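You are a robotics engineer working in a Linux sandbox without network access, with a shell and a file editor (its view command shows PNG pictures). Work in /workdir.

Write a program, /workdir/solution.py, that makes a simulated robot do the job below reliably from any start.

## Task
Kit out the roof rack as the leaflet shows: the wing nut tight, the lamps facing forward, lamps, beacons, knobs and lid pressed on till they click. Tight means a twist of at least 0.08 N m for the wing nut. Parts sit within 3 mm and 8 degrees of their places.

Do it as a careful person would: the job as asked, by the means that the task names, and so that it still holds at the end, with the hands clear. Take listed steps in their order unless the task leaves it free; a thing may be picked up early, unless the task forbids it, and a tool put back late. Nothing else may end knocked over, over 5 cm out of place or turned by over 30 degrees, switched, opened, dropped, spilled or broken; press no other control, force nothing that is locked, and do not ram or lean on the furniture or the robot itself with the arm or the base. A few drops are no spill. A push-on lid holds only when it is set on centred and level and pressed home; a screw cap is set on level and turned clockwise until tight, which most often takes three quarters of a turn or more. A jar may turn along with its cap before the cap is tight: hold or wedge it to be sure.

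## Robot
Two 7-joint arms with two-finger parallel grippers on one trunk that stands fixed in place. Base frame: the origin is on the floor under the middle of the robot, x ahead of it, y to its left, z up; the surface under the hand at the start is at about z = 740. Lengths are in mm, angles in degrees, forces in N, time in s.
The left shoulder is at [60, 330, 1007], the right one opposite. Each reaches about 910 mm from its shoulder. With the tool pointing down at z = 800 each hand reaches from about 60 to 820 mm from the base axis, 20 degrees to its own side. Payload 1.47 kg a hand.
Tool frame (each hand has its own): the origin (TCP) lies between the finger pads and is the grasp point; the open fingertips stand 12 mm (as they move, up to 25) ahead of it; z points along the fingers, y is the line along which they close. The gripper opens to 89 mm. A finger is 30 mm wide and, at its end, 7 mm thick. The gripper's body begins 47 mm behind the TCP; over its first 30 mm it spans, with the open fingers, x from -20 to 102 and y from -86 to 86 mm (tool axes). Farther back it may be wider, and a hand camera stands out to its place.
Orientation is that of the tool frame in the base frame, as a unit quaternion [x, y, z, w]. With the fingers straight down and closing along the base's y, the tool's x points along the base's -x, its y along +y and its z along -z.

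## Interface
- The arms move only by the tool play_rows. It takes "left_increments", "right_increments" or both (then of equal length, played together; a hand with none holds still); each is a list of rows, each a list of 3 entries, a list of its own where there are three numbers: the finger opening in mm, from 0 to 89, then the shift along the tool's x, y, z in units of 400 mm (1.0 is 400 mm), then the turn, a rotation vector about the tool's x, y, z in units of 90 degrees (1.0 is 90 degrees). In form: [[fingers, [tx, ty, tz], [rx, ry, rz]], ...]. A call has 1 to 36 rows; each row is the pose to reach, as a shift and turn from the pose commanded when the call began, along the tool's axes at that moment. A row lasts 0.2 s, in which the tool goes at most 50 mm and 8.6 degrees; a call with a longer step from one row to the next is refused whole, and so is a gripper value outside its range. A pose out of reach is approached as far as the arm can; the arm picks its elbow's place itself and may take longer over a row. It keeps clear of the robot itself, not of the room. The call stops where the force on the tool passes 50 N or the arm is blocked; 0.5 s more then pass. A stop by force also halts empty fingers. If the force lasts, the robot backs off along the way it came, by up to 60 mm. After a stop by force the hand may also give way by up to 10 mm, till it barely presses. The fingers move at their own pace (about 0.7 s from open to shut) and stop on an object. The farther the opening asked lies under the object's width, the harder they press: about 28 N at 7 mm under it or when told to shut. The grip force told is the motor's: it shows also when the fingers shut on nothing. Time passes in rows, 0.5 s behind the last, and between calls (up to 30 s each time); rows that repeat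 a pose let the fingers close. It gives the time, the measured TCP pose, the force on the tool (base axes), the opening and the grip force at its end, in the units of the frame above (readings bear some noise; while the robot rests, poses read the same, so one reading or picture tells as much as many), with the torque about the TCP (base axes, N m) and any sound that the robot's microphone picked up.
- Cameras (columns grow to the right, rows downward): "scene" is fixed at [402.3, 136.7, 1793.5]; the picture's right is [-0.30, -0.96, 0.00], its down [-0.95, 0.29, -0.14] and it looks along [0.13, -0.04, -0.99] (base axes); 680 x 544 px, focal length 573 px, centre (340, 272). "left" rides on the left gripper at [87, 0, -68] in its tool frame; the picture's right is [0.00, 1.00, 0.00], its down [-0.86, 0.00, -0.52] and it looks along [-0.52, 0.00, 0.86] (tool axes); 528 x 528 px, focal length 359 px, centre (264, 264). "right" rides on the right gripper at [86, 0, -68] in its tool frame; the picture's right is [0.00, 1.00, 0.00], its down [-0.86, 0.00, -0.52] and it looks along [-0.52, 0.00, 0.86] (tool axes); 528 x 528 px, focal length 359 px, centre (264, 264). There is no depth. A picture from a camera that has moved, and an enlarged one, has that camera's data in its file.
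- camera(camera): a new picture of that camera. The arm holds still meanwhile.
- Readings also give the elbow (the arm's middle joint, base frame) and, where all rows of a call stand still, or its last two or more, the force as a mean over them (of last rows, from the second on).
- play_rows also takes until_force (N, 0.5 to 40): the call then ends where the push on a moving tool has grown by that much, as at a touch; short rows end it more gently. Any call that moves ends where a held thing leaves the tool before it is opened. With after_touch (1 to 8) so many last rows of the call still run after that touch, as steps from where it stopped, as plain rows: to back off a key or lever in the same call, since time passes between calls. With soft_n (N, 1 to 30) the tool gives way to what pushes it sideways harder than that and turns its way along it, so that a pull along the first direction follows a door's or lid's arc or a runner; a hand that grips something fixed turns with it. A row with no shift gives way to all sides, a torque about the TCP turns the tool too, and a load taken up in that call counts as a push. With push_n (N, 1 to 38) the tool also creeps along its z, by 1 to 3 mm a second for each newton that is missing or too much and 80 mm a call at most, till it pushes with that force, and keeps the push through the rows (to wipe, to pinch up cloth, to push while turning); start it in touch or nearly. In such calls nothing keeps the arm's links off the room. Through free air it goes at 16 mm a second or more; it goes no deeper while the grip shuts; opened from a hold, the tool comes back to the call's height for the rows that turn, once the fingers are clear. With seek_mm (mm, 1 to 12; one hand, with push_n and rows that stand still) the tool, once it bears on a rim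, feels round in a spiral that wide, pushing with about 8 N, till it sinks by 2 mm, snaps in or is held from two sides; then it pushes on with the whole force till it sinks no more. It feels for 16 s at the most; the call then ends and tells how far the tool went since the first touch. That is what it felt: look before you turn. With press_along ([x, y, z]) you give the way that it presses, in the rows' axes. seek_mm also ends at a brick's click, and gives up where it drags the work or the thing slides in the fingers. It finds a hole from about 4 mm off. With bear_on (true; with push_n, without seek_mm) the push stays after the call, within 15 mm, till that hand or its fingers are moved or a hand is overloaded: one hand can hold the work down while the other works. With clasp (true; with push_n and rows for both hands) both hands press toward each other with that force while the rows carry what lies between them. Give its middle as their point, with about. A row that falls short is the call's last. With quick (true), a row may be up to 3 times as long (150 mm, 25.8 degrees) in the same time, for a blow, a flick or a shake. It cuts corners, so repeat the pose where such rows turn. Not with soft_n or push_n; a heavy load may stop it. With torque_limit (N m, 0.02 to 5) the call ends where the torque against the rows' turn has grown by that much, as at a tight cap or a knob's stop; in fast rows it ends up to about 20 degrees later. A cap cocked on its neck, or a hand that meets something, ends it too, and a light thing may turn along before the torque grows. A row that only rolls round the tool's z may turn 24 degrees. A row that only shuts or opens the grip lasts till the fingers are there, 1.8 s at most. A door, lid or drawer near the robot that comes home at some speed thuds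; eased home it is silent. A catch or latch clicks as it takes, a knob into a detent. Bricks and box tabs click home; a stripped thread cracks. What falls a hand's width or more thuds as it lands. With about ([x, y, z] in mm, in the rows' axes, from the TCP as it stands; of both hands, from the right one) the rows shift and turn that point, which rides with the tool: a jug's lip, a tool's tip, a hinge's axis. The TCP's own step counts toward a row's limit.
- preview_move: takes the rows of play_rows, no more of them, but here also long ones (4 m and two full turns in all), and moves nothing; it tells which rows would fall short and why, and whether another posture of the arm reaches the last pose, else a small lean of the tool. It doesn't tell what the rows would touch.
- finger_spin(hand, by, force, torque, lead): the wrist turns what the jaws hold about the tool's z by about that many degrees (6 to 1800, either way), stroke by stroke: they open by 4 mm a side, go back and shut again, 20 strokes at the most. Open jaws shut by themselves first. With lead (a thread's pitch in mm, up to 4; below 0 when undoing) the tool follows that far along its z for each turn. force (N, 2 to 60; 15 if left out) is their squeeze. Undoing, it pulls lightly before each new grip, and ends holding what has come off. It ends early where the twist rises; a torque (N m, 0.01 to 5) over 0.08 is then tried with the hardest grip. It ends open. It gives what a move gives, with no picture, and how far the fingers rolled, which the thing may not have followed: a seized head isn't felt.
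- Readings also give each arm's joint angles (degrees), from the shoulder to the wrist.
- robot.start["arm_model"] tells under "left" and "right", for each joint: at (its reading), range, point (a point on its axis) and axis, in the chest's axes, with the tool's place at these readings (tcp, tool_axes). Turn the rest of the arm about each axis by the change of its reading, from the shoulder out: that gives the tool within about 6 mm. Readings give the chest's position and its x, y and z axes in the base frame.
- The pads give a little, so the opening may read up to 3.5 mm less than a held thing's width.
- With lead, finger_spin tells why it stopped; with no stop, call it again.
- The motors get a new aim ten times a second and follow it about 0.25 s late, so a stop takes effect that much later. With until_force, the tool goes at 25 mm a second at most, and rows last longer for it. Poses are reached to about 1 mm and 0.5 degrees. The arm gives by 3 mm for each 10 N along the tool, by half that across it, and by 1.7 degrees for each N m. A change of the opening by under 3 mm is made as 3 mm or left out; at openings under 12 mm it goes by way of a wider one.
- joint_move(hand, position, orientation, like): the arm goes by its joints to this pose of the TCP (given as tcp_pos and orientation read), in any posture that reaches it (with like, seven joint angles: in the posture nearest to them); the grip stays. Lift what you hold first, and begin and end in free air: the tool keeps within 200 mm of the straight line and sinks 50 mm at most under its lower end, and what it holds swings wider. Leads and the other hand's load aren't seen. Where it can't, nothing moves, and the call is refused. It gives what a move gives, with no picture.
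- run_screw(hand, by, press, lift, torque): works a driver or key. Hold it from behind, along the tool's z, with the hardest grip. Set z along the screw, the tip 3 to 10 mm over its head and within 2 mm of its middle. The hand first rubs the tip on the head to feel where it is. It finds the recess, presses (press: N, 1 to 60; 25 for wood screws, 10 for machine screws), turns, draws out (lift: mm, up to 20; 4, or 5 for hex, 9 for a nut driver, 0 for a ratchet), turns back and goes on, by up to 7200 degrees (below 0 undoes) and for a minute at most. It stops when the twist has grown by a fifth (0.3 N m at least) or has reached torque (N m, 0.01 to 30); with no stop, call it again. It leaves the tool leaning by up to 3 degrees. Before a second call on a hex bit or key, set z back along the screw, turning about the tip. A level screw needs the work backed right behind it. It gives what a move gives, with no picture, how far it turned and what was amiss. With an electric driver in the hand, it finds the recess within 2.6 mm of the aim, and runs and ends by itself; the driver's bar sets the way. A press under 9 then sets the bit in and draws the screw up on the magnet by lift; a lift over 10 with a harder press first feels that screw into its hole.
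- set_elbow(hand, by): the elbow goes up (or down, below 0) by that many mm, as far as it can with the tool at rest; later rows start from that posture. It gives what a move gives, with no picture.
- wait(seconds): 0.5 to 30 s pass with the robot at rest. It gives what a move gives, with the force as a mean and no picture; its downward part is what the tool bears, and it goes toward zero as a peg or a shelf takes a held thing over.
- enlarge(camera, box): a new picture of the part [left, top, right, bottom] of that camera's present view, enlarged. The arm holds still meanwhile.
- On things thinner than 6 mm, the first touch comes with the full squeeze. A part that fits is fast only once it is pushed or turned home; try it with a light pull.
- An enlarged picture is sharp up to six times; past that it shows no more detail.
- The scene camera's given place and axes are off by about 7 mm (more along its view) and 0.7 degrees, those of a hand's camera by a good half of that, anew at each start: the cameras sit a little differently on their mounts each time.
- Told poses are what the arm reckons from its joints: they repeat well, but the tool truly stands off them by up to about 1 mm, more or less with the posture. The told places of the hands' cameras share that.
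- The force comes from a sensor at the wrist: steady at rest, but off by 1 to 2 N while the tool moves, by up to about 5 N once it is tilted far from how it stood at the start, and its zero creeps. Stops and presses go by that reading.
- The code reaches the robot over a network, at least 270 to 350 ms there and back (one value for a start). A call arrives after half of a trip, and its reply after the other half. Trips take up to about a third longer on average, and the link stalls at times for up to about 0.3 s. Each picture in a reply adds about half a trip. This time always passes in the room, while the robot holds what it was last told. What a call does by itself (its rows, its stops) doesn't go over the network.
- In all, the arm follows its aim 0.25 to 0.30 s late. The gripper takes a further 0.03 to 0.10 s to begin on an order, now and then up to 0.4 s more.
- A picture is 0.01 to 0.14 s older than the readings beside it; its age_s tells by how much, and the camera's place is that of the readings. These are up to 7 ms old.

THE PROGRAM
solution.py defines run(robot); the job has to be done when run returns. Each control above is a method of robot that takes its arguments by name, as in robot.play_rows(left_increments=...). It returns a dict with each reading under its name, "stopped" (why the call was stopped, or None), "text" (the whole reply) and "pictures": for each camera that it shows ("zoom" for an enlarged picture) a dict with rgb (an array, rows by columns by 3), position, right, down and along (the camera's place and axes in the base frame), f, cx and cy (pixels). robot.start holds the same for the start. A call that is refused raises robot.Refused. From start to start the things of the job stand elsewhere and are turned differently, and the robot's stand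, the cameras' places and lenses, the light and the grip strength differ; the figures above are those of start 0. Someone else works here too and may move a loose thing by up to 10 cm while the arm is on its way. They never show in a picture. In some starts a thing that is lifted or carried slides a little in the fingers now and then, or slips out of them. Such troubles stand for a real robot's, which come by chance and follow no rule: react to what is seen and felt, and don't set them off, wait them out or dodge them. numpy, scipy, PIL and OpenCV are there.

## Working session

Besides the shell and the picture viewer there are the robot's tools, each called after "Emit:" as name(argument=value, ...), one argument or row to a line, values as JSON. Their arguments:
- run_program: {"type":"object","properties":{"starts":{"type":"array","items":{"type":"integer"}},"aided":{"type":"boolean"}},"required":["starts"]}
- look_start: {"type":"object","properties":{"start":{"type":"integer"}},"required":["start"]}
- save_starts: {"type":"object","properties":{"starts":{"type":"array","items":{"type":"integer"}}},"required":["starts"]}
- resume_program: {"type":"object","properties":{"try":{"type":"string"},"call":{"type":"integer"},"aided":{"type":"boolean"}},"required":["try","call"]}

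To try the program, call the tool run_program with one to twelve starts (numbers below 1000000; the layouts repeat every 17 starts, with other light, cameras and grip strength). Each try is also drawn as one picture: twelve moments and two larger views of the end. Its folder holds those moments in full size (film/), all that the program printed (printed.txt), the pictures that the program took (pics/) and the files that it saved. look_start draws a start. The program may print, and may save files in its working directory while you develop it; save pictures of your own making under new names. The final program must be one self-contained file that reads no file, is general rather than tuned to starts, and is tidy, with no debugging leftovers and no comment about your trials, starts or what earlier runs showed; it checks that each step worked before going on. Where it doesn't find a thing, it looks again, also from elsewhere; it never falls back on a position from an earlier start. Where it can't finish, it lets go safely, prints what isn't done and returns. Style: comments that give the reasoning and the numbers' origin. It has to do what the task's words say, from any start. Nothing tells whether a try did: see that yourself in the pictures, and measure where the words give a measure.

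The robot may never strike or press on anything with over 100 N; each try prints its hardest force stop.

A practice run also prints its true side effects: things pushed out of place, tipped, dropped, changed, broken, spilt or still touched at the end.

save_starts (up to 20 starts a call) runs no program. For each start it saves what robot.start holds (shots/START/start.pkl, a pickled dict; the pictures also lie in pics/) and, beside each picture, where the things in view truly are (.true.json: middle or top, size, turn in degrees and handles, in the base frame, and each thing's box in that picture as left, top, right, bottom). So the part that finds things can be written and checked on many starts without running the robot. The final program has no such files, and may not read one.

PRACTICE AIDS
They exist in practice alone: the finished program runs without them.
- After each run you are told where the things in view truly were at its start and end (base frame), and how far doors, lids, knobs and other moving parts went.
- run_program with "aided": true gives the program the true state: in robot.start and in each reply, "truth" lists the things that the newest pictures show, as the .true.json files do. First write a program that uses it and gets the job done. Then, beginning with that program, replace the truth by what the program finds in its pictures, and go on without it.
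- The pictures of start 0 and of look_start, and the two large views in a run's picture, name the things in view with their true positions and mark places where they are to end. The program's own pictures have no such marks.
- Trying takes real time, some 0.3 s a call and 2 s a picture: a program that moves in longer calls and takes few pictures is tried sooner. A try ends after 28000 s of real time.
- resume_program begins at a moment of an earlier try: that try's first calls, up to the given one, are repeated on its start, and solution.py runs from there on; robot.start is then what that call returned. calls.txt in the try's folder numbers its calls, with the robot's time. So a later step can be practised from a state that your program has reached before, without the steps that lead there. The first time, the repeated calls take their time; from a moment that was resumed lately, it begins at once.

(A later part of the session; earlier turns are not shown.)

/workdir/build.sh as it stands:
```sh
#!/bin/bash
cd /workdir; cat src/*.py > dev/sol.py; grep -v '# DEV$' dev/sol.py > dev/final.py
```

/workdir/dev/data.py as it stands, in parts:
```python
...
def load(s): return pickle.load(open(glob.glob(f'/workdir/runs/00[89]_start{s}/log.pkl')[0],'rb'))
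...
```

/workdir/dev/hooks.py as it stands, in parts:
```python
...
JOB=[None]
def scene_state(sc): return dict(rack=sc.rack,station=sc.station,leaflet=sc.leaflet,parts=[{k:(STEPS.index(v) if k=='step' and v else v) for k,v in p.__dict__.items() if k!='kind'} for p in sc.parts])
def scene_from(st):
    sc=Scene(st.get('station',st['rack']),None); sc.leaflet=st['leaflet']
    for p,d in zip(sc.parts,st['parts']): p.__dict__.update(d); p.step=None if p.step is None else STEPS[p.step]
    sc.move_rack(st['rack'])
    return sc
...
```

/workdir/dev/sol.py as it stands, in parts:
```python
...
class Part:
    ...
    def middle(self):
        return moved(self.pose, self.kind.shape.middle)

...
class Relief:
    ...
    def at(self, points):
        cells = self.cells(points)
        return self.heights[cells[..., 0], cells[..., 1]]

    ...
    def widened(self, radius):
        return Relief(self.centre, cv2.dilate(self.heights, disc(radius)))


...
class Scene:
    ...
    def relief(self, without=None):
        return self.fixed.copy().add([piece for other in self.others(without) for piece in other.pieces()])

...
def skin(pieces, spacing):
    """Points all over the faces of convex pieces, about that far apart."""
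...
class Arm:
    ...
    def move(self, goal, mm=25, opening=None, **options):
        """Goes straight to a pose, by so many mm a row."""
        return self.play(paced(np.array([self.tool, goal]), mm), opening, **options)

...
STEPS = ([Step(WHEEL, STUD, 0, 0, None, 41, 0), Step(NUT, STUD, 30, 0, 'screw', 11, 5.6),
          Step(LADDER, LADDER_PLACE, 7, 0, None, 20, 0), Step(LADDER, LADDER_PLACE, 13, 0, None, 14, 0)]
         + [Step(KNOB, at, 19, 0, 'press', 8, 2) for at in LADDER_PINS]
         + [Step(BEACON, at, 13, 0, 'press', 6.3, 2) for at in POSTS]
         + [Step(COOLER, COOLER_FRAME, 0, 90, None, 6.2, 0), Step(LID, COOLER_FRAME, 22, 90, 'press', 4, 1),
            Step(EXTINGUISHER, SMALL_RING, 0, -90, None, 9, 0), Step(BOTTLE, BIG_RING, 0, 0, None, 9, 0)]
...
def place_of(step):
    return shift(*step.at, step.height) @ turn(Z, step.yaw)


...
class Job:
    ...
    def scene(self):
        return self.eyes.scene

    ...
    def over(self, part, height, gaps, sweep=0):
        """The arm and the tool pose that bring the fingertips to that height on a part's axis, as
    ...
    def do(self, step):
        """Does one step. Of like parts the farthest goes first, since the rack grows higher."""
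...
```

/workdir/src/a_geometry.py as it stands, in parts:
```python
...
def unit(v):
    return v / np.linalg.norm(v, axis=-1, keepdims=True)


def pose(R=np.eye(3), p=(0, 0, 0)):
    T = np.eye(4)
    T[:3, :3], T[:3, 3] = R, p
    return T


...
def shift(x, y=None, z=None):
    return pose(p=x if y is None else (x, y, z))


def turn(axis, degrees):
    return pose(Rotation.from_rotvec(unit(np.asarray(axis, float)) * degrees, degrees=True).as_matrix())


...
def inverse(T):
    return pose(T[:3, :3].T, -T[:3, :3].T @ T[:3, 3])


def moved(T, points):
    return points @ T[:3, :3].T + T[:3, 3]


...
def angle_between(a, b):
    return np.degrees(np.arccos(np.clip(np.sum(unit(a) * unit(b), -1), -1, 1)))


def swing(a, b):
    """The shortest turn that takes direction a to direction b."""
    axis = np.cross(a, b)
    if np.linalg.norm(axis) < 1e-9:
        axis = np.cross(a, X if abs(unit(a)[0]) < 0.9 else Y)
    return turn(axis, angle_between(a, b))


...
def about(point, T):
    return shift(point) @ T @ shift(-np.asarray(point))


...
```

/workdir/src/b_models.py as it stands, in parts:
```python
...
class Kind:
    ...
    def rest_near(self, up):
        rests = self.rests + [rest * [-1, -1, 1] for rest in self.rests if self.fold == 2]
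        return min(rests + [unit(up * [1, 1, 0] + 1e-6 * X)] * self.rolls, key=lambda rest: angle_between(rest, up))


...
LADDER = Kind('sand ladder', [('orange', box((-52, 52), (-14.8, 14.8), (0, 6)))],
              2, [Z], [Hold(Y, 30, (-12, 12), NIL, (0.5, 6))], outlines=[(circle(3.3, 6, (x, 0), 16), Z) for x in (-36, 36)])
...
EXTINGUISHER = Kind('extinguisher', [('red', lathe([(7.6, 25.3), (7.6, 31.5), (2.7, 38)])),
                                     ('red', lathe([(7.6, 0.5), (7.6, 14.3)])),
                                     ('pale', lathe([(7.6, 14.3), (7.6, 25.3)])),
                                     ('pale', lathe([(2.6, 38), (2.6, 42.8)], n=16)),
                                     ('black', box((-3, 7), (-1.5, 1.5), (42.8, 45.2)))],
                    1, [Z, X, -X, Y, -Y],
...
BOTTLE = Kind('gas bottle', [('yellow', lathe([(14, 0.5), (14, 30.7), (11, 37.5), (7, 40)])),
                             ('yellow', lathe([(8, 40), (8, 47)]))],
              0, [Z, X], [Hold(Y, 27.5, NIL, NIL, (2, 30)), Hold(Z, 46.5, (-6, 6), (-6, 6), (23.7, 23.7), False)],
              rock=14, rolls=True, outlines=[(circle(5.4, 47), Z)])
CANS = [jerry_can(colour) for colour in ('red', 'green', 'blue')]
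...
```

```bash
cd /workdir/dev; export OMP_NUM_THREADS=1 OPENBLAS_NUM_THREADS=1; cat > stress.py <<'E'
from rv import *
import builtins
def note(*a): pass
def checkpoint(*a): pass
OUT=[]
def troubled(t):
    import traceback
    OUT.append(f'TROUBLE {t}' if isinstance(t,Stuck) else traceback.format_exc())
class R: pass
LAY=pickle.load(open('/workdir/dev/layouts.pkl','rb'))
def land(sc,p,T):
    kind=p.kind; rest=kind.rest_near(T[2,:3]); sh=angle_between(rest,T[2,:3])
    P=about(moved(T,kind.shape.middle),swing(T[:3,:3]@rest,Z))@T; c=moved(P,kind.shape.corners)
    p.pose=shift(0,0,max(sc.ground.at(moved(P,kind.shape.middle)),sc.ground.at(c).max() if kind.shape.radius>20 else 0)-c[:,2].min())@P
    return f"{'up' if rest[2]==1 else 'lay'}{sh:.0f}"
class Sim(Job):
    def __init__(s,r,sc):
        super().__init__(r); s.eyes.scene=sc; s.eyes.working=s.arms[0]; s.eyes.locate=lambda p:None; s.eyes.look_at_rack=lambda:[]
    def take(s,part,move,may_turn=False):
        s.moves+=1; s.p=part; a,b=move.start@move.grip,move.end@move.grip; s.worst=max(s.worst,move.price)
        OUT.append(f"[{part.kind.name if may_turn else ''} {move.arm.side[0]} {move.price:.0f} w{move.width:.0f} {angle_between(a[:3,2],-Z):.0f}>{angle_between(b[:3,2],-Z):.0f}")
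        s.odd|=may_turn
    def set_down(s,arm,end):
        rel=s.scene.relief(s.p); c=moved(end,skin(s.p.kind.shape.pieces,3))
        if (c[:,2]-rel.at(c)).min()<-1.5: OUT.append('OVERLAP'); s.odd=True
        OUT.append(land(s.scene,s.p,end)+']')
    def mount(s,arm,place,step):
        s.p.pose=s.scene.rack@place; s.p.step=step; OUT.append(']')
    def press(s,part): s.over(part,part.kind.height,(0,0)); part.fast=True
    def screw(s,part): s.over(part,10.3,(9,42),178); part.fast=True
    def shove(s,part,arm,start,end):
        way=(end-start)[:3,3]*[1,1,0]; s.odd=True; OUT.append(f'[shove {arm.side[0]} {way[:2].round()} '+land(s.scene,part,shift(way-6*unit(way))@part.pose)+']')
    def recover(s): pass
def jittered(L,seed):
    sc=scene_from(pickle.loads(pickle.dumps(LAY[L])))
    if seed:
        rng=np.random.default_rng(seed*100+L)
        for p in sc.parts:
            if p.pose is None or p.kind is LADDER: continue
            old=p.pose; rel=sc.relief(p).widened(2); pts=skin(p.kind.shape.pieces,3); far=100 if rng.random()<.1 else 30
            for _ in range(30):
                d=rng.uniform(-1,1,3)*[far,far,0]*.75
                land(sc,p,shift(d)@about(moved(old,p.kind.shape.middle),turn(Z,rng.uniform(0,360)))@old)
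                c=moved(p.pose,pts); m=moved(inverse(sc.station),p.middle)
                if (c[:,2]-rel.at(c)).min()>-.5 and -203<m[0]<240 and abs(m[1])<340 and p.middle[2]<sc.rack[2,3]+(8 if p.kind in CANS+[BOTTLE,EXTINGUISHER] else -3) and np.ptp(sc.ground.at(c))<1: break
            else: p.pose=old
    return sc
def run_case(L,seed,only=None):
    sc=jittered(L,seed); r=R(); r.start=pickle.load(open(f'/workdir/shots/{L}/start.pkl','rb')); job=Sim(r,sc); JOB[0]=job; t1=time.time()
    for k,step in enumerate(STEPS):
        loose=[p for p in sc.parts if p.kind is step.kind and p.step is None]
        for p in loose:
            if p.pose is None: p.pose=sc.rack@place_of(step); p.step=step; p.fast=True; break
        state=pickle.dumps(scene_state(sc)); OUT.clear(); job.worst=0; job.odd=False; m0=job.moves; t0=time.time()
        where=' '.join(f'{p.middle[:2].round()}t{angle_between(p.pose[:3,2],Z):.0f}' for p in loose if p.pose is not None)
        job.do(step)
        if step not in job.done or job.odd or job.worst>65 or job.moves-m0>3 or any('TROUBLE' in o for o in OUT):
            open(f'/tmp/case_{L}_{seed}_{k}.pkl','wb').write(state)
            builtins.print('FAIL' if step not in job.done else 'odd ',L,seed,k,step.kind.name,where,' '.join(OUT)[:420],f'{time.time()-t0:.0f}s',flush=True)
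        if step not in job.done:
            p=loose[0]; p.pose=sc.rack@place_of(step); p.step=step; p.place=place_of(step); job.done[step]=p
    builtins.print('==',L,seed,'moves',job.moves,round(time.time()-t1),'s',flush=True)
def one(L,seed,k,state=None):
    sc=scene_from(state or pickle.load(open(f'/tmp/case_{L}_{seed}_{k}.pkl','rb'))); r=R(); r.start=pickle.load(open(f'/workdir/shots/{L}/start.pkl','rb')); job=Sim(r,sc); JOB[0]=job; job.worst=0; job.odd=False; OUT.clear()
    return job
def redo(L,seed,k,state=None):
    job=one(L,seed,k,state); t0=time.time(); job.do(STEPS[k]); builtins.print('ok  ' if STEPS[k] in job.done else 'FAIL',L,seed,k,STEPS[k].kind.name,' '.join(OUT)[:500],f'{time.time()-t0:.0f}s',flush=True)
def print(*a,**k): pass
if __name__=='__main__':
    for a in sys.argv[1:]:
        v=list(map(int,a.split(',')))
        run_case(*v) if len(v)==2 else redo(*v)
E
cd ..; ./build.sh; cd dev; (timeout 550 python stress.py 13,0 15,0 4,1 > /tmp/s1.txt 2>&1 &) ; timeout 550 python stress.py 11,0 16,0 0,1 > /tmp/s2.txt 2>&1; sleep 5; cat /tmp/s1.txt /tmp/s2.txt
```

```text
home? wheel [  9.25 176.9  -21.69  -0.    -0.     0.95]
move wheel left 6.30719091404568 84 True [681.25 174.4  771.01 178.65 -22.02   0.01] [ 672.     -2.5   792.7  -166.3   -68.88   -0.  ]
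home? wheel [ 0.  0.  0.  0.  0. -0.]
home? wing nut [120.12  84.46 -52.56  89.74   8.05   8.05]
move wing nut left 52.876278261766366 15.7 False [ 790.21   73.59  770.92 -174.84  -15.68  -30.83] [ 672.36  167.56  779.48 -145.57  -84.04  -25.67]
home? wing nut [ -4.8  176.93 -44.    80.93  46.72  46.72]
move wing nut left 27.140861238752095 31.8 False [ 685.04  164.13  777.27 -173.87   46.59   -0.  ] [674.   185.81 778.44  85.15 -85.15  57.43]
home? wing nut [  2. 173. -51.   0.   0.   0.]
move wing nut left 9.894442558288574 14.0 True [ 674.    170.5   776.76 -180.      0.     -0.  ] [672.    -2.5  827.76 180.    -0.     0.  ]
home? wing nut [ 0.  0.  0.  0.  0. -0.]
home? wing nut [ 0.  0.  0.  0.  0. -0.]
home? sand ladder [-120.37  264.31  -16.92    0.      0.      0.02]
move sand ladder right 11.404479723710281 30 True [ 546.63  182.81  784.7  -180.     -0.03    0.  ] [ 667.    -81.5   801.62 -180.     -0.      0.  ]
home? sand ladder [0. 0. 0. 0. 0. 0.]
home? sand ladder [-120.39  326.93  -23.41    2.86    0.04    0.05]
move sand ladder left 36.59573896725973 30 False [ 546.63  244.11  785.68 -177.14   -0.08    0.06] [ 649.    150.5   775.12   46.59 -173.87    0.  ]
home? sand ladder [-18. 232. -34.   0.   0.  30.]
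move sand ladder left 38.17602594693502 30 False [ 649.    150.5   775.12   46.59 -173.87    0.  ] [ 649.    150.5   775.12   46.59 -173.87    0.  ]
home? sand ladder [-18. 232. -34.   0.   0.  30.]
move sand ladder left 38.17602594693502 30 False [ 649.    150.5   775.12   46.59 -173.87    0.  ] [ 649.    150.5   775.12   46.59 -173.87    0.  ]
home? sand ladder [-18. 232. -34.   0.   0.  30.]
move sand ladder left 38.17602594693502 30 False [ 649.    150.5   775.12   46.59 -173.87    0.  ] [ 649.    150.5   775.12   46.59 -173.87    0.  ]
home? sand ladder [-18. 232. -34.   0.   0.  30.]
move sand ladder left 38.17602594693502 30 False [ 649.    150.5   775.12   46.59 -173.87    0.  ] [ 649.    150.5   775.12   46.59 -173.87    0.  ]
home? sand ladder [-18. 232. -34.   0.   0.  30.]
move sand ladder left 38.17602594693502 30 False [ 649.    150.5   775.12   46.59 -173.87    0.  ] [ 649.    150.5   775.12   46.59 -173.87    0.  ]
home? sand ladder [-18. 232. -34.   0.   0.  30.]
move sand ladder left 38.17602594693502 30 False [ 649.    150.5   775.12   46.59 -173.87    0.  ] [ 649.    150.5   775.12   46.59 -173.87    0.  ]
home? sand ladder [-18. 232. -34.   0.   0.  30.]
move sand ladder left 38.17602594693502 30 False [ 649.    150.5   775.12   46.59 -173.87    0.  ] [ 649.    150.5   775.12   46.59 -173.87    0.  ]
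home? sand ladder [-18. 232. -34.   0.   0.  30.]
move sand ladder left 38.17602594693502 30 False [ 649.    150.5   775.12   46.59 -173.87    0.  ] [ 649.    150.5   775.12   46.59 -173.87    0.  ]
home? sand ladder [-18. 232. -34.   0.   0.  30.]
move sand ladder left 38.17602594693502 30 False [ 649.    150.5   775.12   46.59 -173.87    0.  ] [ 649.    150.5   775.12   46.59 -173.87    0.  ]
home? sand ladder [-18. 232. -34.   0.   0.  30.]
move sand ladder left 38.17602594693502 30 False [ 649.    150.5   775.12   46.59 -173.87    0.  ] [ 649.    150.5   775.12   46.59 -173.87    0.  ]
home? sand ladder [-18. 232. -34.   0.   0.  30.]
move sand ladder left 38.17602594693502 30 False [ 649.    150.5   775.12   46.59 -173.87    0.  ] [ 649.    150.5   775.12   46.59 -173.87    0.  ]
home? sand ladder [-18. 232. -34.   0.   0.  30.]
move sand ladder left 38.17602594693502 30 False [ 649.    150.5   775.12   46.59 -173.87    0.  ] [ 649.    150.5   775.12   46.59 -173.87    0.  ]
home? sand ladder [-18. 232. -34.   0.   0.  30.]
move sand ladder left 38.17602594693502 30 False [ 649.    150.5   775.12   46.59 -173.87    0.  ] [ 649.    150.5   775.12   46.59 -173.87    0.  ]
home? sand ladder [-18. 232. -34.   0.   0.  30.]
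move sand ladder left 38.17602594693502 30 False [ 649.    150.5   775.12   46.59 -173.87    0.  ] [ 649.    150.5   775.12   46.59 -173.87    0.  ]
home? sand ladder [-18. 232. -34.   0.   0.  30.]
move sand ladder left 38.17602594693502 30 False [ 649.    150.5   775.12   46.59 -173.87    0.  ] [ 649.    150.5   775.12   46.59 -173.87    0.  ]
home? sand ladder [-18. 232. -34.   0.   0.  30.]
move sand ladder left 38.17602594693502 30 False [ 649.    150.5   775.12   46.59 -173.87    0.  ] [ 649.    150.5   775.12   46.59 -173.87    0.  ]
home? sand ladder [-18. 232. -34.   0.   0.  30.]
move sand ladder left 38.17602594693502 30 False [ 649.    150.5   775.12   46.59 -173.87    0.  ] [ 649.    150.5   775.12   46.59 -173.87    0.  ]
home? sand ladder [-18. 232. -34.   0.   0.  30.]
move sand ladder left 38.17602594693502 30 False [ 649.    150.5   775.12   46.59 -173.87    0.  ] [ 649.    150.5   775.12   46.59 -173.87    0.  ]
home? sand ladder [-18. 232. -34.   0.   0.  30.]
move sand ladder left 38.17602594693502 30 False [ 649.    150.5   775.12   46.59 -173.87    0.  ] [ 649.    150.5   775.12   46.59 -173.87    0.  ]
home? sand ladder [-18. 232. -34.   0.   0.  30.]
move sand ladder left 38.17602594693502 30 False [ 649.    150.5   775.12   46.59 -173.87    0.  ] [ 649.    150.5   775.12   46.59 -173.87    0.  ]
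home? sand ladder [-18. 232. -34.   0.   0.  30.]
move sand ladder left 38.17602594693502 30 False [ 649.    150.5   775.12   46.59 -173.87    0.  ] [ 649.    150.5   775.12   46.59 -173.87    0.  ]
home? sand ladder [-18. 232. -34.   0.   0.  30.]
move sand ladder left 38.17602594693502 30 False [ 649.    150.5   775.12   46.59 -173.87    0.  ] [ 649.    150.5   775.12   46.59 -173.87    0.  ]
home? sand ladder [-18. 232. -34.   0.   0.  30.]
move sand ladder left 38.17602594693502 30 False [ 649.    150.5   775.12   46.59 -173.87    0.  ] [ 649.    150.5   775.12   46.59 -173.87    0.  ]
FAIL 13 0 3 sand ladder [547. 245.]t3 [ l 37 w30 3>0 up0] [ l 38 w30 0>0 up0] [ l 38 w30 0>0 up0] [ l 38 w30 0>0 up0] [ l 38 w30 0>0 up0] [ l 38 w30 0>0 up0] [ l 38 w30 0>0 up0] [ l 38 w30 0>0 up0] [ l 38 w30 0>0 up0] [ l 38 w30 0>0 up0] [ l 38 w30 0>0 up0] [ l 38 w30 0>0 up0] [ l 38 w30 0>0 up0] [ l 38 w30 0>0 up0] [ l 38 w30 0>0 up0] [ l 38 w30 0>0 up0] [ l 38 w30 0>0 up0] [ l 38 w30 0>0 up0] [ l 38 w30 0>0 up0] [ l 38 w30 0>0 up0] [ l 38 w30 0>0 up0]  8s
home? knob [-83.41 357.49 -41.53 -87.45 -21.3   -2.06]
cornered
home? knob [-96.43 218.17 -27.54 178.77 -21.03  -0.  ]
move knob left 56.78736953735351 14.0 False [ 531.79  125.    777.23  111.54 -141.28    0.  ] [649.   165.56 777.43  87.26 -87.26  55.59]
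home? knob [ 18.   238.05 -33.    90.     0.     0.  ]
move knob left 27.40253825187683 14.0 False [ 649.    141.65  779.16  127.28 -127.28    0.  ] [649.   168.12 774.94  87.26 -87.26  55.59]
home? knob [ 18. 232. -40.   0.  -0.  -0.]
move knob left 9.51418595314026 14.0 True [ 649.    150.5   776.56 -127.28 -127.28   -0.  ] [631.   -81.5  816.56 178.46  23.49  -0.  ]
home? knob [0. 0. 0. 0. 0. 0.]
home? knob [0. 0. 0. 0. 0. 0.]
home? knob [-155.41  357.49  -41.53  -87.45  -21.3    -2.06]
cornered
free knob (np.float64(17.546476064048957), np.float64(16.0)) None
home? knob [-47.95 232.12 -33.     0.91 -90.     0.91]
move knob right 30.354362328847248 14.0 False [ 636.04  150.24  777.02 -155.38   -1.57  -89.71] [ 652.94 -179.5   777.75 -179.83   -0.      7.85]
home? knob [-64. -98. -40.   0.  -0.  -0.]
move knob right 8.160143065452576 14.0 True [ 639.   -179.5   776.56  -68.88  166.3    -0.  ] [703.   -81.5  816.56 180.    -0.     0.  ]
home? knob [ 0.  0.  0.  0.  0. -0.]
home? knob [ 0.  0.  0.  0.  0. -0.]
odd  13 0 5 knob [546. 282.]t90 [knob l 18 w16 0>0 lay0] [ r 30 w14 60>5 up25] [ r 8 w14 0>0 ] 8s
home? beacon [-160.3    62.82  -26.06   41.92   79.66    3.53]
move beacon left 29.31045399262355 15.5 False [ 589.65   92.75  777.76 -174.32   39.46    7.61] [644.   147.93 776.55  85.85 -85.85  56.83]
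home? beacon [-88.  92. -34.   0.   0.  -0.]
move beacon left 10.91749565601349 15.5 True [ 644.    126.66  779.35 -122.05 -122.05  -10.68] [728.3   39.49 813.35 176.5  -23.24  15.44]
home? beacon [0. 0. 0. 0. 0. 0.]
home? beacon [0. 0. 0. 0. 0. 0.]
home? beacon [-326.07  281.44  -35.12  -65.28   61.97    2.34]
move beacon left 38.36949555079142 15.5 False [417.99 197.33 769.84 160.23  71.31 -14.02] [644.   149.6  775.12  89.35 -89.35  53.68]
home? beacon [-88. 228. -34.   0.   0.  -0.]
move beacon right 12.093183167775472 15.5 True [ 643.23  130.06  780.23 -168.77  -45.22  -22.22] [731.14 -97.27 814.23 175.04 -23.04  23.04]
home? beacon [0. 0. 0. 0. 0. 0.]
home? beacon [0. 0. 0. 0. 0. 0.]
home? cooler [-283.76  -62.78  -22.05    0.      0.    -46.44]
move cooler right 7.259864161014557 36 True [ 644.78 -271.26  781.91   66.79 -167.15   -0.  ] [ 582.     12.5   803.96  127.28 -127.28    0.  ]
home? cooler [0. 0. 0. 0. 0. 0.]
home? lid [-246.31   16.45  -43.2     0.     -0.     10.74]
move lid right 7.7725721796353655 55 True [ 565.55 -233.81  776.54 -179.21  -16.84    0.  ] [ 582.     12.5   819.75 -180.     -0.      0.  ]
home? lid [0. 0. 0. 0. 0. 0.]
home? lid [0. 0. 0. 0. 0. 0.]
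home? extinguisher [193.93 -73.69 -20.97   0.     0.   -94.86]
move extinguisher right 6.517791827519734 15 True [ 508.31 -281.43  787.21  179.3    15.91    0.  ] [ 582.    -87.5   808.18 -109.58 -142.8    -0.  ]
home? extinguisher [0. 0. 0. 0. 0. 0.]
home? gas bottle [ 164.59 -138.54  -21.14   -0.      0.      3.66]
move gas bottle right 7.154550691445668 27.5 True [ 746.59 -186.04  786.36  179.91    5.75   -0.  ] [ 582.    -47.5   807.49   90.   -155.88    0.  ]
home? gas bottle [0. 0. 0. 0. 0. 0.]
home? red can [253.08 -63.53 -21.18  -0.    -0.   149.88]
move red can right 4.890472014745076 17.0 True [ 464.47 -232.58  787.02   89.83 -155.98    0.  ] [ 528.     20.5   808.2  -127.28 -127.28   -0.  ]
home? red can [0. 0. 0. 0. 0. 0.]
home? green can [-26.76 272.3  -29.86   0.    -0.   124.57]
move green can right 14.727493286132812 17.0 True [ 792.09   -8.4   781.13 -161.26  -50.17  -35.75] [ 528.    -19.53  810.99  113.44 -113.44   25.15]
home? green can [0. 0. 0. 0. 0. 0.]
home? blue can [ 274.2   -30.38  -30.12    0.     -0.   -113.55]
move blue can right 5.172974291577268 17.0 True [ 497.62 -353.7   781.58  176.21  -36.74   -0.  ] [ 528.    -79.5   811.7  -127.28 -127.28   -0.  ]
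home? blue can [0. 0. 0. 0. 0. 0.]
home? lamp [ 266.33 -289.41  -25.63  110.22  -29.84  110.22]
move lamp right 34.28883038867603 32.0 False [ 765.2  -271.61  777.54 -153.85  -88.3    -6.72] [ 597.11 -189.5   777.17  179.83   -0.      7.85]
home? lamp [ 113.   -201.    -26.     69.28  -69.28   69.28]
move lamp right 15.294635165821422 21.5 False [ 599.   -209.43  775.8   -87.26  -87.26  -55.59] [ 608.6  -172.87  784.53  142.52   82.28  -31.6 ]
home? lamp [ 113. -217.  -34.    0.    0.   60.]
move lamp right 3.421316295862198 16.0 True [ 599.   -189.5   788.19 -173.87   46.59    0.  ] [ 486.     27.5   822.19 -127.28  127.28    0.  ]
home? lamp [0. 0. 0. 0. 0. 0.]
home? lamp [0. 0. 0. 0. 0. 0.]
home? lamp [  37.31 -159.02  -26.31  -23.8   -87.7   -23.8 ]
move lamp right 28.240618228912354 21.5 False [ 499.59 -155.63  779.51   43.33  159.65   -5.7 ] [ 579.94 -208.46  778.99  -57.33  -99.31  -39.4 ]
home? lamp [  83. -179.  -34.   -0.   -0.  -60.]
move lamp right 3.421316295862198 16.0 True [ 569.   -189.5   788.19  173.87   46.59    0.  ] [ 486.    -10.5   822.19 -127.28 -127.28   -0.  ]
home? lamp [0. 0. 0. 0. 0. 0.]
home? lamp [0. 0. 0. 0. 0. 0.]
home? lamp [   2.31 -251.82  -25.87   23.96  -87.66   23.96]
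move lamp right 20.307546933492024 21.5 False [ 465.55 -313.77  779.21  -41.04  150.12    9.1 ] [ 580.24 -208.97  775.03  -59.33 -102.77  -37.8 ]
home? lamp [  83. -141.  -34.    0.    0.  -60.]
move lamp right 3.421316295862198 16.0 True [ 569.   -189.5   788.19 -173.87  -46.59   -0.  ] [ 486.    -48.5   822.19 -127.28 -127.28   -0.  ]
home? lamp [0. 0. 0. 0. 0. 0.]
home? lamp [0. 0. 0. 0. 0. 0.]
home? lamp [ -58.49  -71.56  -25.81 -110.72  -29.13 -110.72]
move lamp left 31.613907147537578 21.5 False [ 445.79 -147.72  777.86   45.79 -174.08   -0.  ] [ 644.    135.5   777.67 -127.28  127.28    0.  ]
home? lamp [158.   201.   -26.   -69.28 -69.28 -69.28]
move lamp left 15.294635165821422 21.5 False [644.   150.43 775.8   87.26 -87.26  55.59] [653.6  147.13 784.53 142.52  82.28 -31.6 ]
home? lamp [158. 217. -34.   0.   0.  60.]
move lamp left 3.421316295862198 16.0 True [ 644.    130.5   788.19 -173.87   46.59    0.  ] [ 486.    -86.5   822.19 -127.28  127.28    0.  ]
home? lamp [0. 0. 0. 0. 0. 0.]
home? lamp [0. 0. 0. 0. 0. 0.]
== 13 0 moves 56 89 s
home? wheel [  7.59 249.26 -21.25   1.84  -0.46   1.89]
move wheel left 5.369032312523235 84 True [ 629.42  246.02  771.43 -140.04 -111.18   -2.32] [622.    -2.5  792.7  166.3   68.88  -0.  ]
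home? wheel [ 0.  0.  0.  0.  0. -0.]
home? wing nut [ -16.68 -178.33  -44.58   77.7   -54.13  -54.13]
move wing nut left 32.069721558514765 31.8 False [ 585.04 -188.32  777.76 -157.03  -28.08  -65.05] [629.   196.43 779.78 114.64 114.64 -23.32]
home? wing nut [  7. 183. -51.   0.   0.   0.]
move wing nut left 8.66960597038269 14.0 True [ 629.    180.5   776.76 -180.     -0.      0.  ] [ 622.     -2.5   827.76 -180.     -0.      0.  ]
home? wing nut [0. 0. 0. 0. 0. 0.]
home? wing nut [0. 0. 0. 0. 0. 0.]
home? sand ladder [-118.88  264.44  -17.76    0.     -0.     -0.03]
move sand ladder right 9.398185473222 30 True [ 498.12  182.94  783.86 -180.      0.04   -0.  ] [ 617.    -81.5   801.62 -180.     -0.      0.  ]
home? sand ladder [0. 0. 0. 0. 0. 0.]
home? sand ladder [-119.    326.81  -24.13    0.      0.     -0.03]
move sand ladder left 11.726130058368046 30 True [ 498.    245.31  784.99 -180.      0.05    0.  ] [ 617.    -81.5   809.12 -180.     -0.      0.  ]
home? sand ladder [0. 0. 0. 0. 0. 0.]
home? knob [-160.6   231.61  -39.76    0.      0.      4.41]
move knob right 7.451497364044189 14.0 True [ 420.4   150.11  776.81 -179.23   16.62    0.  ] [ 581.    -81.5   816.56   90.   -155.88    0.  ]
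home? knob [0. 0. 0. 0. 0. 0.]
home? knob [0. 0. 0. 0. 0. 0.]
home? knob [-282.46  249.8   -48.64   -0.     -0.      1.85]
move knob right 7.4072099208831785 14.0 True [370.54 168.3  767.92  -2.9  179.98  -0.  ] [ 653.    -81.5   816.56   90.   -155.88    0.  ]
home? knob [0. 0. 0. 0. 0. 0.]
home? knob [0. 0. 0. 0. 0. 0.]
home? beacon [-189.29   53.79  -26.3     1.94  -89.99    1.94]
move beacon left 25.595267515916092 15.5 False [472.83  91.43 777.51  -3.77 174.96   0.16] [594.   147.93 776.55  85.85 -85.85  56.83]
home? beacon [-88.  92. -34.   0.  -0.  -0.]
move beacon left 6.652939546108246 15.5 True [ 594.    130.5   779.69 -127.28  127.28    0.  ] [ 682.     38.5   813.69  109.58 -142.8     0.  ]
home? beacon [ 0.  0.  0.  0.  0. -0.]
home? beacon [ 0.  0.  0.  0.  0. -0.]
home? beacon [-269.55  368.99  -25.98   44.39  -78.29   -0.71]
move beacon right 29.613690932591755 15.5 False [393.26 260.81 778.28 -42.78 164.82   3.74] [579.09 139.11 778.65 137.58 -36.86  82.66]
< truncated lines 178-330 >
...11 780.8  135.93  78.48 -42.86]
home? lamp [158. 179. -34.   0.   0.  60.]
move lamp left 3.421316295862198 16.0 True [ 594.    230.5   788.19 -173.87   46.59    0.  ] [ 436.     51.5   822.19 -127.28  127.28    0.  ]
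home? lamp [0. 0. 0. 0. 0. 0.]
home? lamp [0. 0. 0. 0. 0. 0.]
home? lamp [ -80.38 -109.73  -32.1   127.21   -0.16  127.21]
move lamp left 15.793386647195526 21.5 False [ 383.32  -96.3   771.11 -173.83    0.22   46.58] [594.   251.12 776.31  90.73 -90.73  52.38]
home? lamp [158. 217. -34.   0.   0.  90.]
move lamp left 3.421316295862198 16.0 True [ 594.    230.5   788.19 -180.     -0.      0.  ] [ 436.     13.5   822.19 -127.28  127.28    0.  ]
home? lamp [0. 0. 0. 0. 0. 0.]
home? lamp [0. 0. 0. 0. 0. 0.]
== 11 0 moves 34 108 s
home? wheel [ 48.54 230.87 -21.63  -0.    -0.     6.24]
move wheel left 5.2862521003593095 84 True [670.54 328.37 771.07 169.8  -59.73   0.  ] [ 622.     97.5   792.7    68.88 -166.3     0.  ]
home? wheel [ 0.  0.  0.  0.  0. -0.]
home? wing nut [  67.12 -181.43  -44.13   75.66   58.24   58.24]
move wing nut right 26.383063878331868 31.8 False [ 709.03  -89.21  777.14 -178.5    23.22   -0.  ] [ 516.66  -97.76  778.44  -57.83 -100.17  -39.01]
home? wing nut [-113. -182.  -51.   -0.   -0.   30.]
move wing nut left 8.66960597038269 14.0 True [509.   -84.5  776.76 -46.59 173.87   0.  ] [ 622.     97.5   827.76 -180.     -0.      0.  ]
home? wing nut [0. 0. 0. 0. 0. 0.]
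home? wing nut [0. 0. 0. 0. 0. 0.]
home? sand ladder [-120.57  265.68  -17.9     0.      0.      0.06]
move sand ladder left 9.38562358571933 30 True [ 496.43  284.18  783.72 -180.     -0.1     0.  ] [617.    18.5  801.62 180.    -0.     0.  ]
home? sand ladder [ 0.  0.  0.  0.  0. -0.]
home? sand ladder [-120.91  327.68  -23.46    0.      0.     -0.  ]
move sand ladder left 10.96741144855817 30 True [ 496.09  346.18  785.66 -180.      0.      0.  ] [617.    18.5  809.12 180.    -0.     0.  ]
home? sand ladder [ 0.  0.  0.  0.  0. -0.]
home? knob [-13.09 225.87 -40.03   0.     0.    -0.  ]
move knob left 7.572793769836426 14.0 True [ 567.91  244.37  776.53  -68.88 -166.3    -0.  ] [ 581.     18.5   816.56 -180.     -0.      0.  ]
home? knob [0. 0. 0. 0. 0. 0.]
home? knob [0. 0. 0. 0. 0. 0.]
home? knob [-250.76  105.7   -39.93    0.      0.      5.31]
move knob left 7.656369853019714 14.0 True [ 402.24  124.2   776.63   31.73 -177.18   -0.  ] [653.    18.5  816.56 127.28 127.28  -0.  ]
home? knob [ 0.  0.  0.  0.  0. -0.]
home? knob [ 0.  0.  0.  0.  0. -0.]
home? beacon [ 70.78 166.92 -34.64  -3.06  89.96   3.06]
move beacon left 40.123066902160645 15.5 False [761.76 306.03 771.54 179.9    6.12  -0.  ] [ 594.    228.5   780.19 -127.28 -127.28   -0.  ]
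home? beacon [-88.  81. -26. -90.   0.  -0.]
move beacon left 24.486906460353307 15.5 False [594.   247.43 775.36  87.26 -87.26  55.59] [ 609.88  230.5   780.37 -178.25   -0.     25.05]
home? beacon [-88.  92. -34.   0.  -0.   0.]
move beacon left 6.193939435482025 15.5 True [594.   230.5  779.69 180.     0.     0.  ] [ 682.    138.5   813.69 -180.     -0.      0.  ]
home? beacon [0. 0. 0. 0. 0. 0.]
home? beacon [0. 0. 0. 0. 0. 0.]
home? beacon [ 18.82 220.17 -26.35 -40.76 -80.28   4.84]
move beacon left 42.56595429352352 22.0 False [690.76 227.12 778.32 150.82  98.24   0.  ] [ 594.    230.5   778.66 -180.      0.      0.  ]
home? beacon [-88. 217. -26. -90.   0.  -0.]
move beacon left 27.477947643824987 15.5 False [594.   247.43 775.36  87.26 -87.26  55.59] [607.75 238.44 780.37 168.33  45.11 -23.66]
home? beacon [-88. 228. -34.   0.  -0.  -0.]
move beacon left 9.184989221890767 15.5 True [ 596.65  232.03  780.04 -172.46  -46.21   -7.53] [684.95   1.71 814.04 177.65 -23.39   7.76]
home? beacon [0. 0. 0. 0. 0. 0.]
home? beacon [0. 0. 0. 0. 0. 0.]
home? cooler [-171.57  -89.37  -21.71   -0.      0.     -6.  ]
move cooler right 7.243154743909836 36 True [621.37 -59.07 782.25 133.76 120.45   0.  ] [532.   112.5  803.96 127.28 127.28  -0.  ]
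home? cooler [0. 0. 0. 0. 0. 0.]
home? lid [-241.99  -62.    -41.14   11.01   -5.05  -56.89]
move lid right 15.501074334338337 55 False [ 594.56 -129.67  777.57 -153.21   83.35   16.13] [ 519.   -104.5   775.25 -127.28 -127.28   -0.  ]
home? lid [-212.   13.  -43.    0.    0.  -90.]
move lid right 7.751062830289205 55 True [ 519.    -99.5   776.75 -127.28  127.28    0.  ] [ 532.    112.5   819.75 -180.     -0.      0.  ]
home? lid [0. 0. 0. 0. 0. 0.]
home? lid [0. 0. 0. 0. 0. 0.]
home? extinguisher [156.08 218.1  -29.76  -0.    -0.   -76.69]
move extinguisher right 10.07520439227422 15 True [ 750.1  -143.58  778.41  125.39 -129.14   -0.  ] [ 532.     12.5   808.18 -178.46   23.49    0.  ]
home? extinguisher [0. 0. 0. 0. 0. 0.]
home? gas bottle [ 170.17 -305.86  -18.55   90.      0.86    0.86]
move gas bottle right 32.225296701703755 27.5 False [ 702.48 -269.36  774.44  126.05  128.49   -0.  ] [525.71 -95.62 785.99 173.87  46.59  -0.  ]
home? gas bottle [   7.57 -140.12   -7.     45.    -77.94   -0.  ]
move gas bottle left 18.07458103497823 27.5 False [ 513.77 -102.52  780.33  -40.27  150.31    8.93] [594.   248.23 777.88  87.26 -87.26  55.59]
home? gas bottle [ 62.  178.  -21.5   0.    0.   -0. ]
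move gas bottle left 6.653333326180776 27.5 True [ 594.    230.5   785.99 -127.28 -127.28   -0.  ] [ 532.     52.5   807.49   68.88 -166.3     0.  ]
home? gas bottle [ 0.  0.  0.  0.  0. -0.]
home? red can [319.09   1.22 -21.09   0.    -0.   -58.46]
move red can right 4.877199073632558 17.0 True [ 479.22 -198.59  787.11  173.23   48.92   -0.  ] [ 478.    120.5   808.2  -127.28 -127.28   -0.  ]
home? red can [0. 0. 0. 0. 0. 0.]
home? green can [246.69 196.19 -21.42  -0.    -0.   113.8 ]
move green can right 4.879656155904134 17.0 True [ 674.19 -176.19  786.78  176.13   37.11    0.  ] [ 478.     70.5   808.2  -127.28  127.28    0.  ]
home? green can [0. 0. 0. 0. 0. 0.]
home? blue can [226.9  -84.04 -21.27  -0.     0.   127.73]
move blue can left 4.876191010077794 17.0 True [ 393.96 -206.4   786.93 -170.33  -58.2     0.  ] [ 478.     20.5   808.2  -127.28  127.28    0.  ]
home? blue can [0. 0. 0. 0. 0. 0.]
home? lamp [ 204.14 -241.94  -26.11 -122.5    -9.81 -122.5 ]
move lamp right 25.28075122833252 21.5 False [ 666.9  -110.12  778.26  176.72   14.16  -23.27] [ 529.24 -117.24  778.46  -57.33  -99.31  -39.4 ]
home? lamp [  83. -227.  -34.   -0.   -0.  -60.]
move lamp right 3.421316295862198 16.0 True [519.   -99.5  788.19 173.87  46.59   0.  ] [ 436.    127.5   822.19 -127.28 -127.28   -0.  ]
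home? lamp [0. 0. 0. 0. 0. 0.]
home? lamp [0. 0. 0. 0. 0. 0.]
home? lamp [  70.35 -311.08  -25.95  121.68  -11.37  121.68]
move lamp right 18.175452709197998 21.5 False [ 537.11 -227.38  778.68 -161.92   15.13   67.07] [499.92 -88.48 779.9  151.23 -40.52  62.64]
home? lamp [  83. -189.  -34.    0.    0.  150.]
move lamp right 3.421316295862198 16.0 True [519.   -99.5  788.19 155.88  90.    -0.  ] [ 436.     89.5   822.19 -127.28  127.28    0.  ]
home? lamp [0. 0. 0. 0. 0. 0.]
home? lamp [0. 0. 0. 0. 0. 0.]
home? lamp [ -32.64 -183.43  -25.81 -124.17   -6.56 -124.17]
move lamp right 17.99093723297119 21.5 False [ 434.49 -128.63  778.82  163.96    8.67  -67.92] [499.92 -88.48 779.9  151.23 -40.52  62.64]
home? lamp [  83. -151.  -34.    0.    0.  150.]
move lamp right 3.421316295862198 16.0 True [ 519.    -99.5   788.19   90.   -155.88    0.  ] [ 436.     51.5   822.19 -127.28 -127.28   -0.  ]
home? lamp [0. 0. 0. 0. 0. 0.]
home? lamp [0. 0. 0. 0. 0. 0.]
home? lamp [ -55.17  225.77  -30.44 -102.88  -39.36 -102.88]
move lamp right 35.42697036266327 32.0 False [ 392.74  249.95  775.82 -164.36   73.4    -0.  ] [519.   -99.5  780.25  90.   155.88  -0.  ]
home? lamp [  96.86 -105.    -26.     23.51  -87.75   23.51]
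move lamp left 15.294635165821422 21.5 False [ 501.74 -109.47  775.8  -134.92  -36.15  -85.96] [610.63 240.1  784.53 163.95  43.93 -36.35]
home? lamp [158. 217. -34.   0.   0.  30.]
move lamp left 3.421316295862198 16.0 True [ 594.    230.5   788.19 -155.88   90.      0.  ] [ 436.     13.5   822.19 -127.28  127.28    0.  ]
home? lamp [0. 0. 0. 0. 0. 0.]
home? lamp [0. 0. 0. 0. 0. 0.]
== 16 0 moves 32 74 s
home? wheel [104.47 254.43 -23.82   0.04  13.03  -0.33]
move wheel left 11.682779121398926 84 True [778.81 351.92 770.41 179.65  -0.52  10.93] [ 669.68   95.18  794.12 -157.19  -65.11  -27.72]
home? wheel [ 0.  0.  0.  0.  0. -0.]
home? wing nut [-204.69  235.68  -44.    -89.86    5.79   -5.79]
move wing nut left 42.137809480939595 15.7 False [468.33 341.02 777.69 179.63 -11.57   0.  ] [674.04 275.48 777.69 -90.   155.88  -0.  ]
home? wing nut [ -4.8  181.93 -44.    80.93  46.72  46.72]
move wing nut left 26.61354219256968 31.8 False [ 683.2   270.19  776.75 -172.46   46.21    7.53] [674.   291.13 776.27  88.65 -88.65  54.33]
home? wing nut [  2. 178. -51.   0.   0.   0.]
move wing nut left 8.66960597038269 14.0 True [ 674.    275.5   776.76 -180.     -0.      0.  ] [ 672.     97.5   827.76 -180.     -0.      0.  ]
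home? wing nut [0. 0. 0. 0. 0. 0.]
home? wing nut [0. 0. 0. 0. 0. 0.]
home? sand ladder [-120.05  264.84  -18.28    0.      0.     -0.  ]
move sand ladder left 10.149762322505314 30 True [ 546.95  283.34  784.84 -180.      0.      0.  ] [ 667.     18.5   803.12 -180.     -0.      0.  ]
home? sand ladder [0. 0. 0. 0. 0. 0.]
home? sand ladder [-120.16  327.15  -24.1     0.      0.     -0.02]
move sand ladder left 11.214038689931233 30 True [ 546.84  345.65  785.02 -180.      0.03    0.  ] [667.    18.5  809.12 180.    -0.     0.  ]
home? sand ladder [ 0.  0.  0.  0.  0. -0.]
home? knob [-153.13  214.26  -40.     -0.     -0.      6.63]
move knob left 7.612014102935791 14.0 True [477.87 232.76 776.56 179.52 -13.14   0.  ] [ 631.     18.5   816.56   23.49 -178.46    0.  ]
home? knob [0. 0. 0. 0. 0. 0.]
home? knob [0. 0. 0. 0. 0. 0.]
home? knob [-275.63   31.97  -36.9  -143.07  109.23   -0.  ]
move knob left 59.01590900421142 14.0 False [415.79  47.31 767.86 -23.93 178.4    0.  ] [644.   260.56 777.43  87.26 -87.26  55.59]
home? knob [-59.   233.05 -33.    90.    -0.    -0.  ]
move knob left 29.46788020133972 14.0 False [ 644.    236.65  779.16  127.28 -127.28    0.  ] [644.   263.12 774.94  87.26 -87.26  55.59]
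home? knob [-59. 227. -40.   0.   0.  -0.]
move knob left 11.57952892780304 14.0 True [ 644.    243.45  777.97 -124.72 -124.72   -5.45] [701.22  19.53 817.97 172.46 -46.21   7.53]
home? knob [ 0.  0.  0.  0.  0. -0.]
home? knob [ 0.  0.  0.  0.  0. -0.]
home? beacon [-261.25  153.01  -26.01   88.1    18.58   -4.86]
move beacon left 25.92162309243129 15.5 False [ 473.79  271.86  777.81 -134.14  114.94    5.86] [644.   262.93 776.55  85.85 -85.85  56.83]
home? beacon [-88. 107. -34.   0.   0.  -0.]
move beacon left 7.522387969493866 15.5 True [ 644.    245.5   779.69 -127.28  127.28    0.  ] [ 732.    138.5   813.69   46.59 -173.87    0.  ]
home? beacon [ 0.  0.  0.  0.  0. -0.]
home? beacon [ 0.  0.  0.  0.  0. -0.]
home? beacon [-281.77  -61.7   -26.03  -20.75   87.59   -2.63]
move beacon left 30.717783551949722 15.5 False [469.71 -55.18 777.79 178.4   18.21  -7.79] [644.   262.93 776.55  85.85 -85.85  56.83]
home? beacon [-88. 243. -34.   0.  -0.  -0.]
move beacon left 12.338758873939515 15.5 True [ 644.    248.48  781.26 -119.27 -119.27  -15.7 ] [734.58   1.01 815.26 168.77 -45.22  22.22]
home? beacon [ 0.  0.  0.  0.  0. -0.]
home? beacon [ 0.  0.  0.  0.  0. -0.]
home? cooler [  70.76 -146.81  -22.      0.      0.     77.08]
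move cooler left 8.748192157064166 54 True [ 728.81  183.26  784.17  112.15 -140.79    0.  ] [ 582.    112.5   806.17 -180.     -0.      0.  ]
home? cooler [0. 0. 0. 0. 0. 0.]
home? lid [-211.24 -106.65  -43.      0.      0.      3.44]
move lid right 8.101827283700306 55 True [688.65 -98.74 776.75 179.92   5.4   -0.  ] [ 582.    112.5   819.75 -180.     -0.      0.  ]
home? lid [0. 0. 0. 0. 0. 0.]
home? lid [0. 0. 0. 0. 0. 0.]
home? extinguisher [  -5.31  223.96  -30.5     0.      0.   -101.11]
move extinguisher left 16.37408893448966 15 True [795.56  19.85 778.33 172.61 -16.78  38.27] [ 582.      1.9   808.83 -113.44 -113.44  -25.15]
home? extinguisher [0. 0. 0. 0. 0. 0.]
home? gas bottle [ 127.64 -223.83  -21.5    -0.     -0.     -4.86]
move gas bottle right 6.654489656289418 27.5 True [ 709.64 -171.33  785.99 -138.03  115.53   -0.  ] [ 582.     52.5   807.49  109.58 -142.8     0.  ]
home? gas bottle [ 0.  0.  0.  0.  0. -0.]
home? red can [ 176.42 -109.55  -30.     -0.     -0.    -66.9 ]
move red can left 4.936638477578092 17.0 True [418.45 -55.92 781.7  176.36  36.04  -0.  ] [ 528.    120.5   811.7  -127.28 -127.28   -0.  ]
home? red can [0. 0. 0. 0. 0. 0.]
home? green can [338.4   13.19 -30.    -0.    -0.    -7.11]
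move green can right 4.870008488496144 17.0 True [ 541.19 -267.9   778.2   119.14 -134.93    0.  ] [ 528.     70.5   808.2  -127.28  127.28    0.  ]
home? green can [0. 0. 0. 0. 0. 0.]
home? blue can [ 75.12  42.48 -21.    -0.    -0.   107.29]
move blue can right 4.870008488496144 17.0 True [570.48 -54.62 787.2  177.96  27.05  -0.  ] [ 528.     20.5   808.2  -127.28  127.28    0.  ]
home? blue can [0. 0. 0. 0. 0. 0.]
home? lamp [ 260.   -178.    -26.      9.6   -89.63    9.6 ]
move lamp left 19.08619785308838 21.5 False [717.4  -56.7  779.44 -14.93 139.33   5.43] [644.   253.34 777.86  97.52 -97.52  45.48]
home? lamp [158. 103. -34.   0.   0.  90.]
move lamp left 3.421316295862198 16.0 True [ 644.    230.5   788.19 -180.     -0.      0.  ] [ 486.    127.5   822.19 -127.28  127.28    0.  ]
home? lamp [0. 0. 0. 0. 0. 0.]
home? lamp [0. 0. 0. 0. 0. 0.]
home? lamp [ 208.36 -309.73  -26.    -88.18  -54.75  -88.18]
move lamp right 24.284764766693115 21.5 False [ 707.48 -193.73  779.16  142.4    88.41  -25.11] [ 589.   -111.32  779.63  -85.85  -85.85  -56.83]
home? lamp [ 103. -179.  -34.   -0.   -0.  -90.]
move lamp right 3.421316295862198 16.0 True [589.   -89.5  788.19 180.     0.     0.  ] [ 486.     89.5   822.19 -127.28 -127.28   -0.  ]
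home? lamp [0. 0. 0. 0. 0. 0.]
home? lamp [0. 0. 0. 0. 0. 0.]
home? lamp [  19.08 -167.7   -26.     88.01  -54.91   88.01]
move lamp right 15.734623302112926 21.5 False [ 520.88 -148.47  775.8   -63.08 -101.1   -40.18] [ 569.   -118.7   784.53 -113.44  113.44   25.15]
home? lamp [  83. -151.  -34.   -0.   -0.  -90.]
move lamp right 3.421316295862198 16.0 True [569.   -99.5  788.19 180.     0.     0.  ] [ 486.     51.5   822.19 -127.28 -127.28   -0.  ]
home? lamp [0. 0. 0. 0. 0. 0.]
home? lamp [0. 0. 0. 0. 0. 0.]
home? lamp [ -51.99 -109.6   -35.     -7.35  -89.78   -7.35]
move lamp left 19.353585243225098 21.5 False [404.22 -91.19 769.98 159.12 -13.02  74.2 ] [644.   252.88 778.79 104.09 104.09 -37.89]
home? lamp [158. 217. -34.   0.   0.  90.]
move lamp left 3.421316295862198 16.0 True [ 644.    230.5   788.19 -180.     -0.      0.  ] [ 486.     13.5   822.19 -127.28  127.28    0.  ]
home? lamp [0. 0. 0. 0. 0. 0.]
home? lamp [0. 0. 0. 0. 0. 0.]
== 0 1 moves 29 46 s
```

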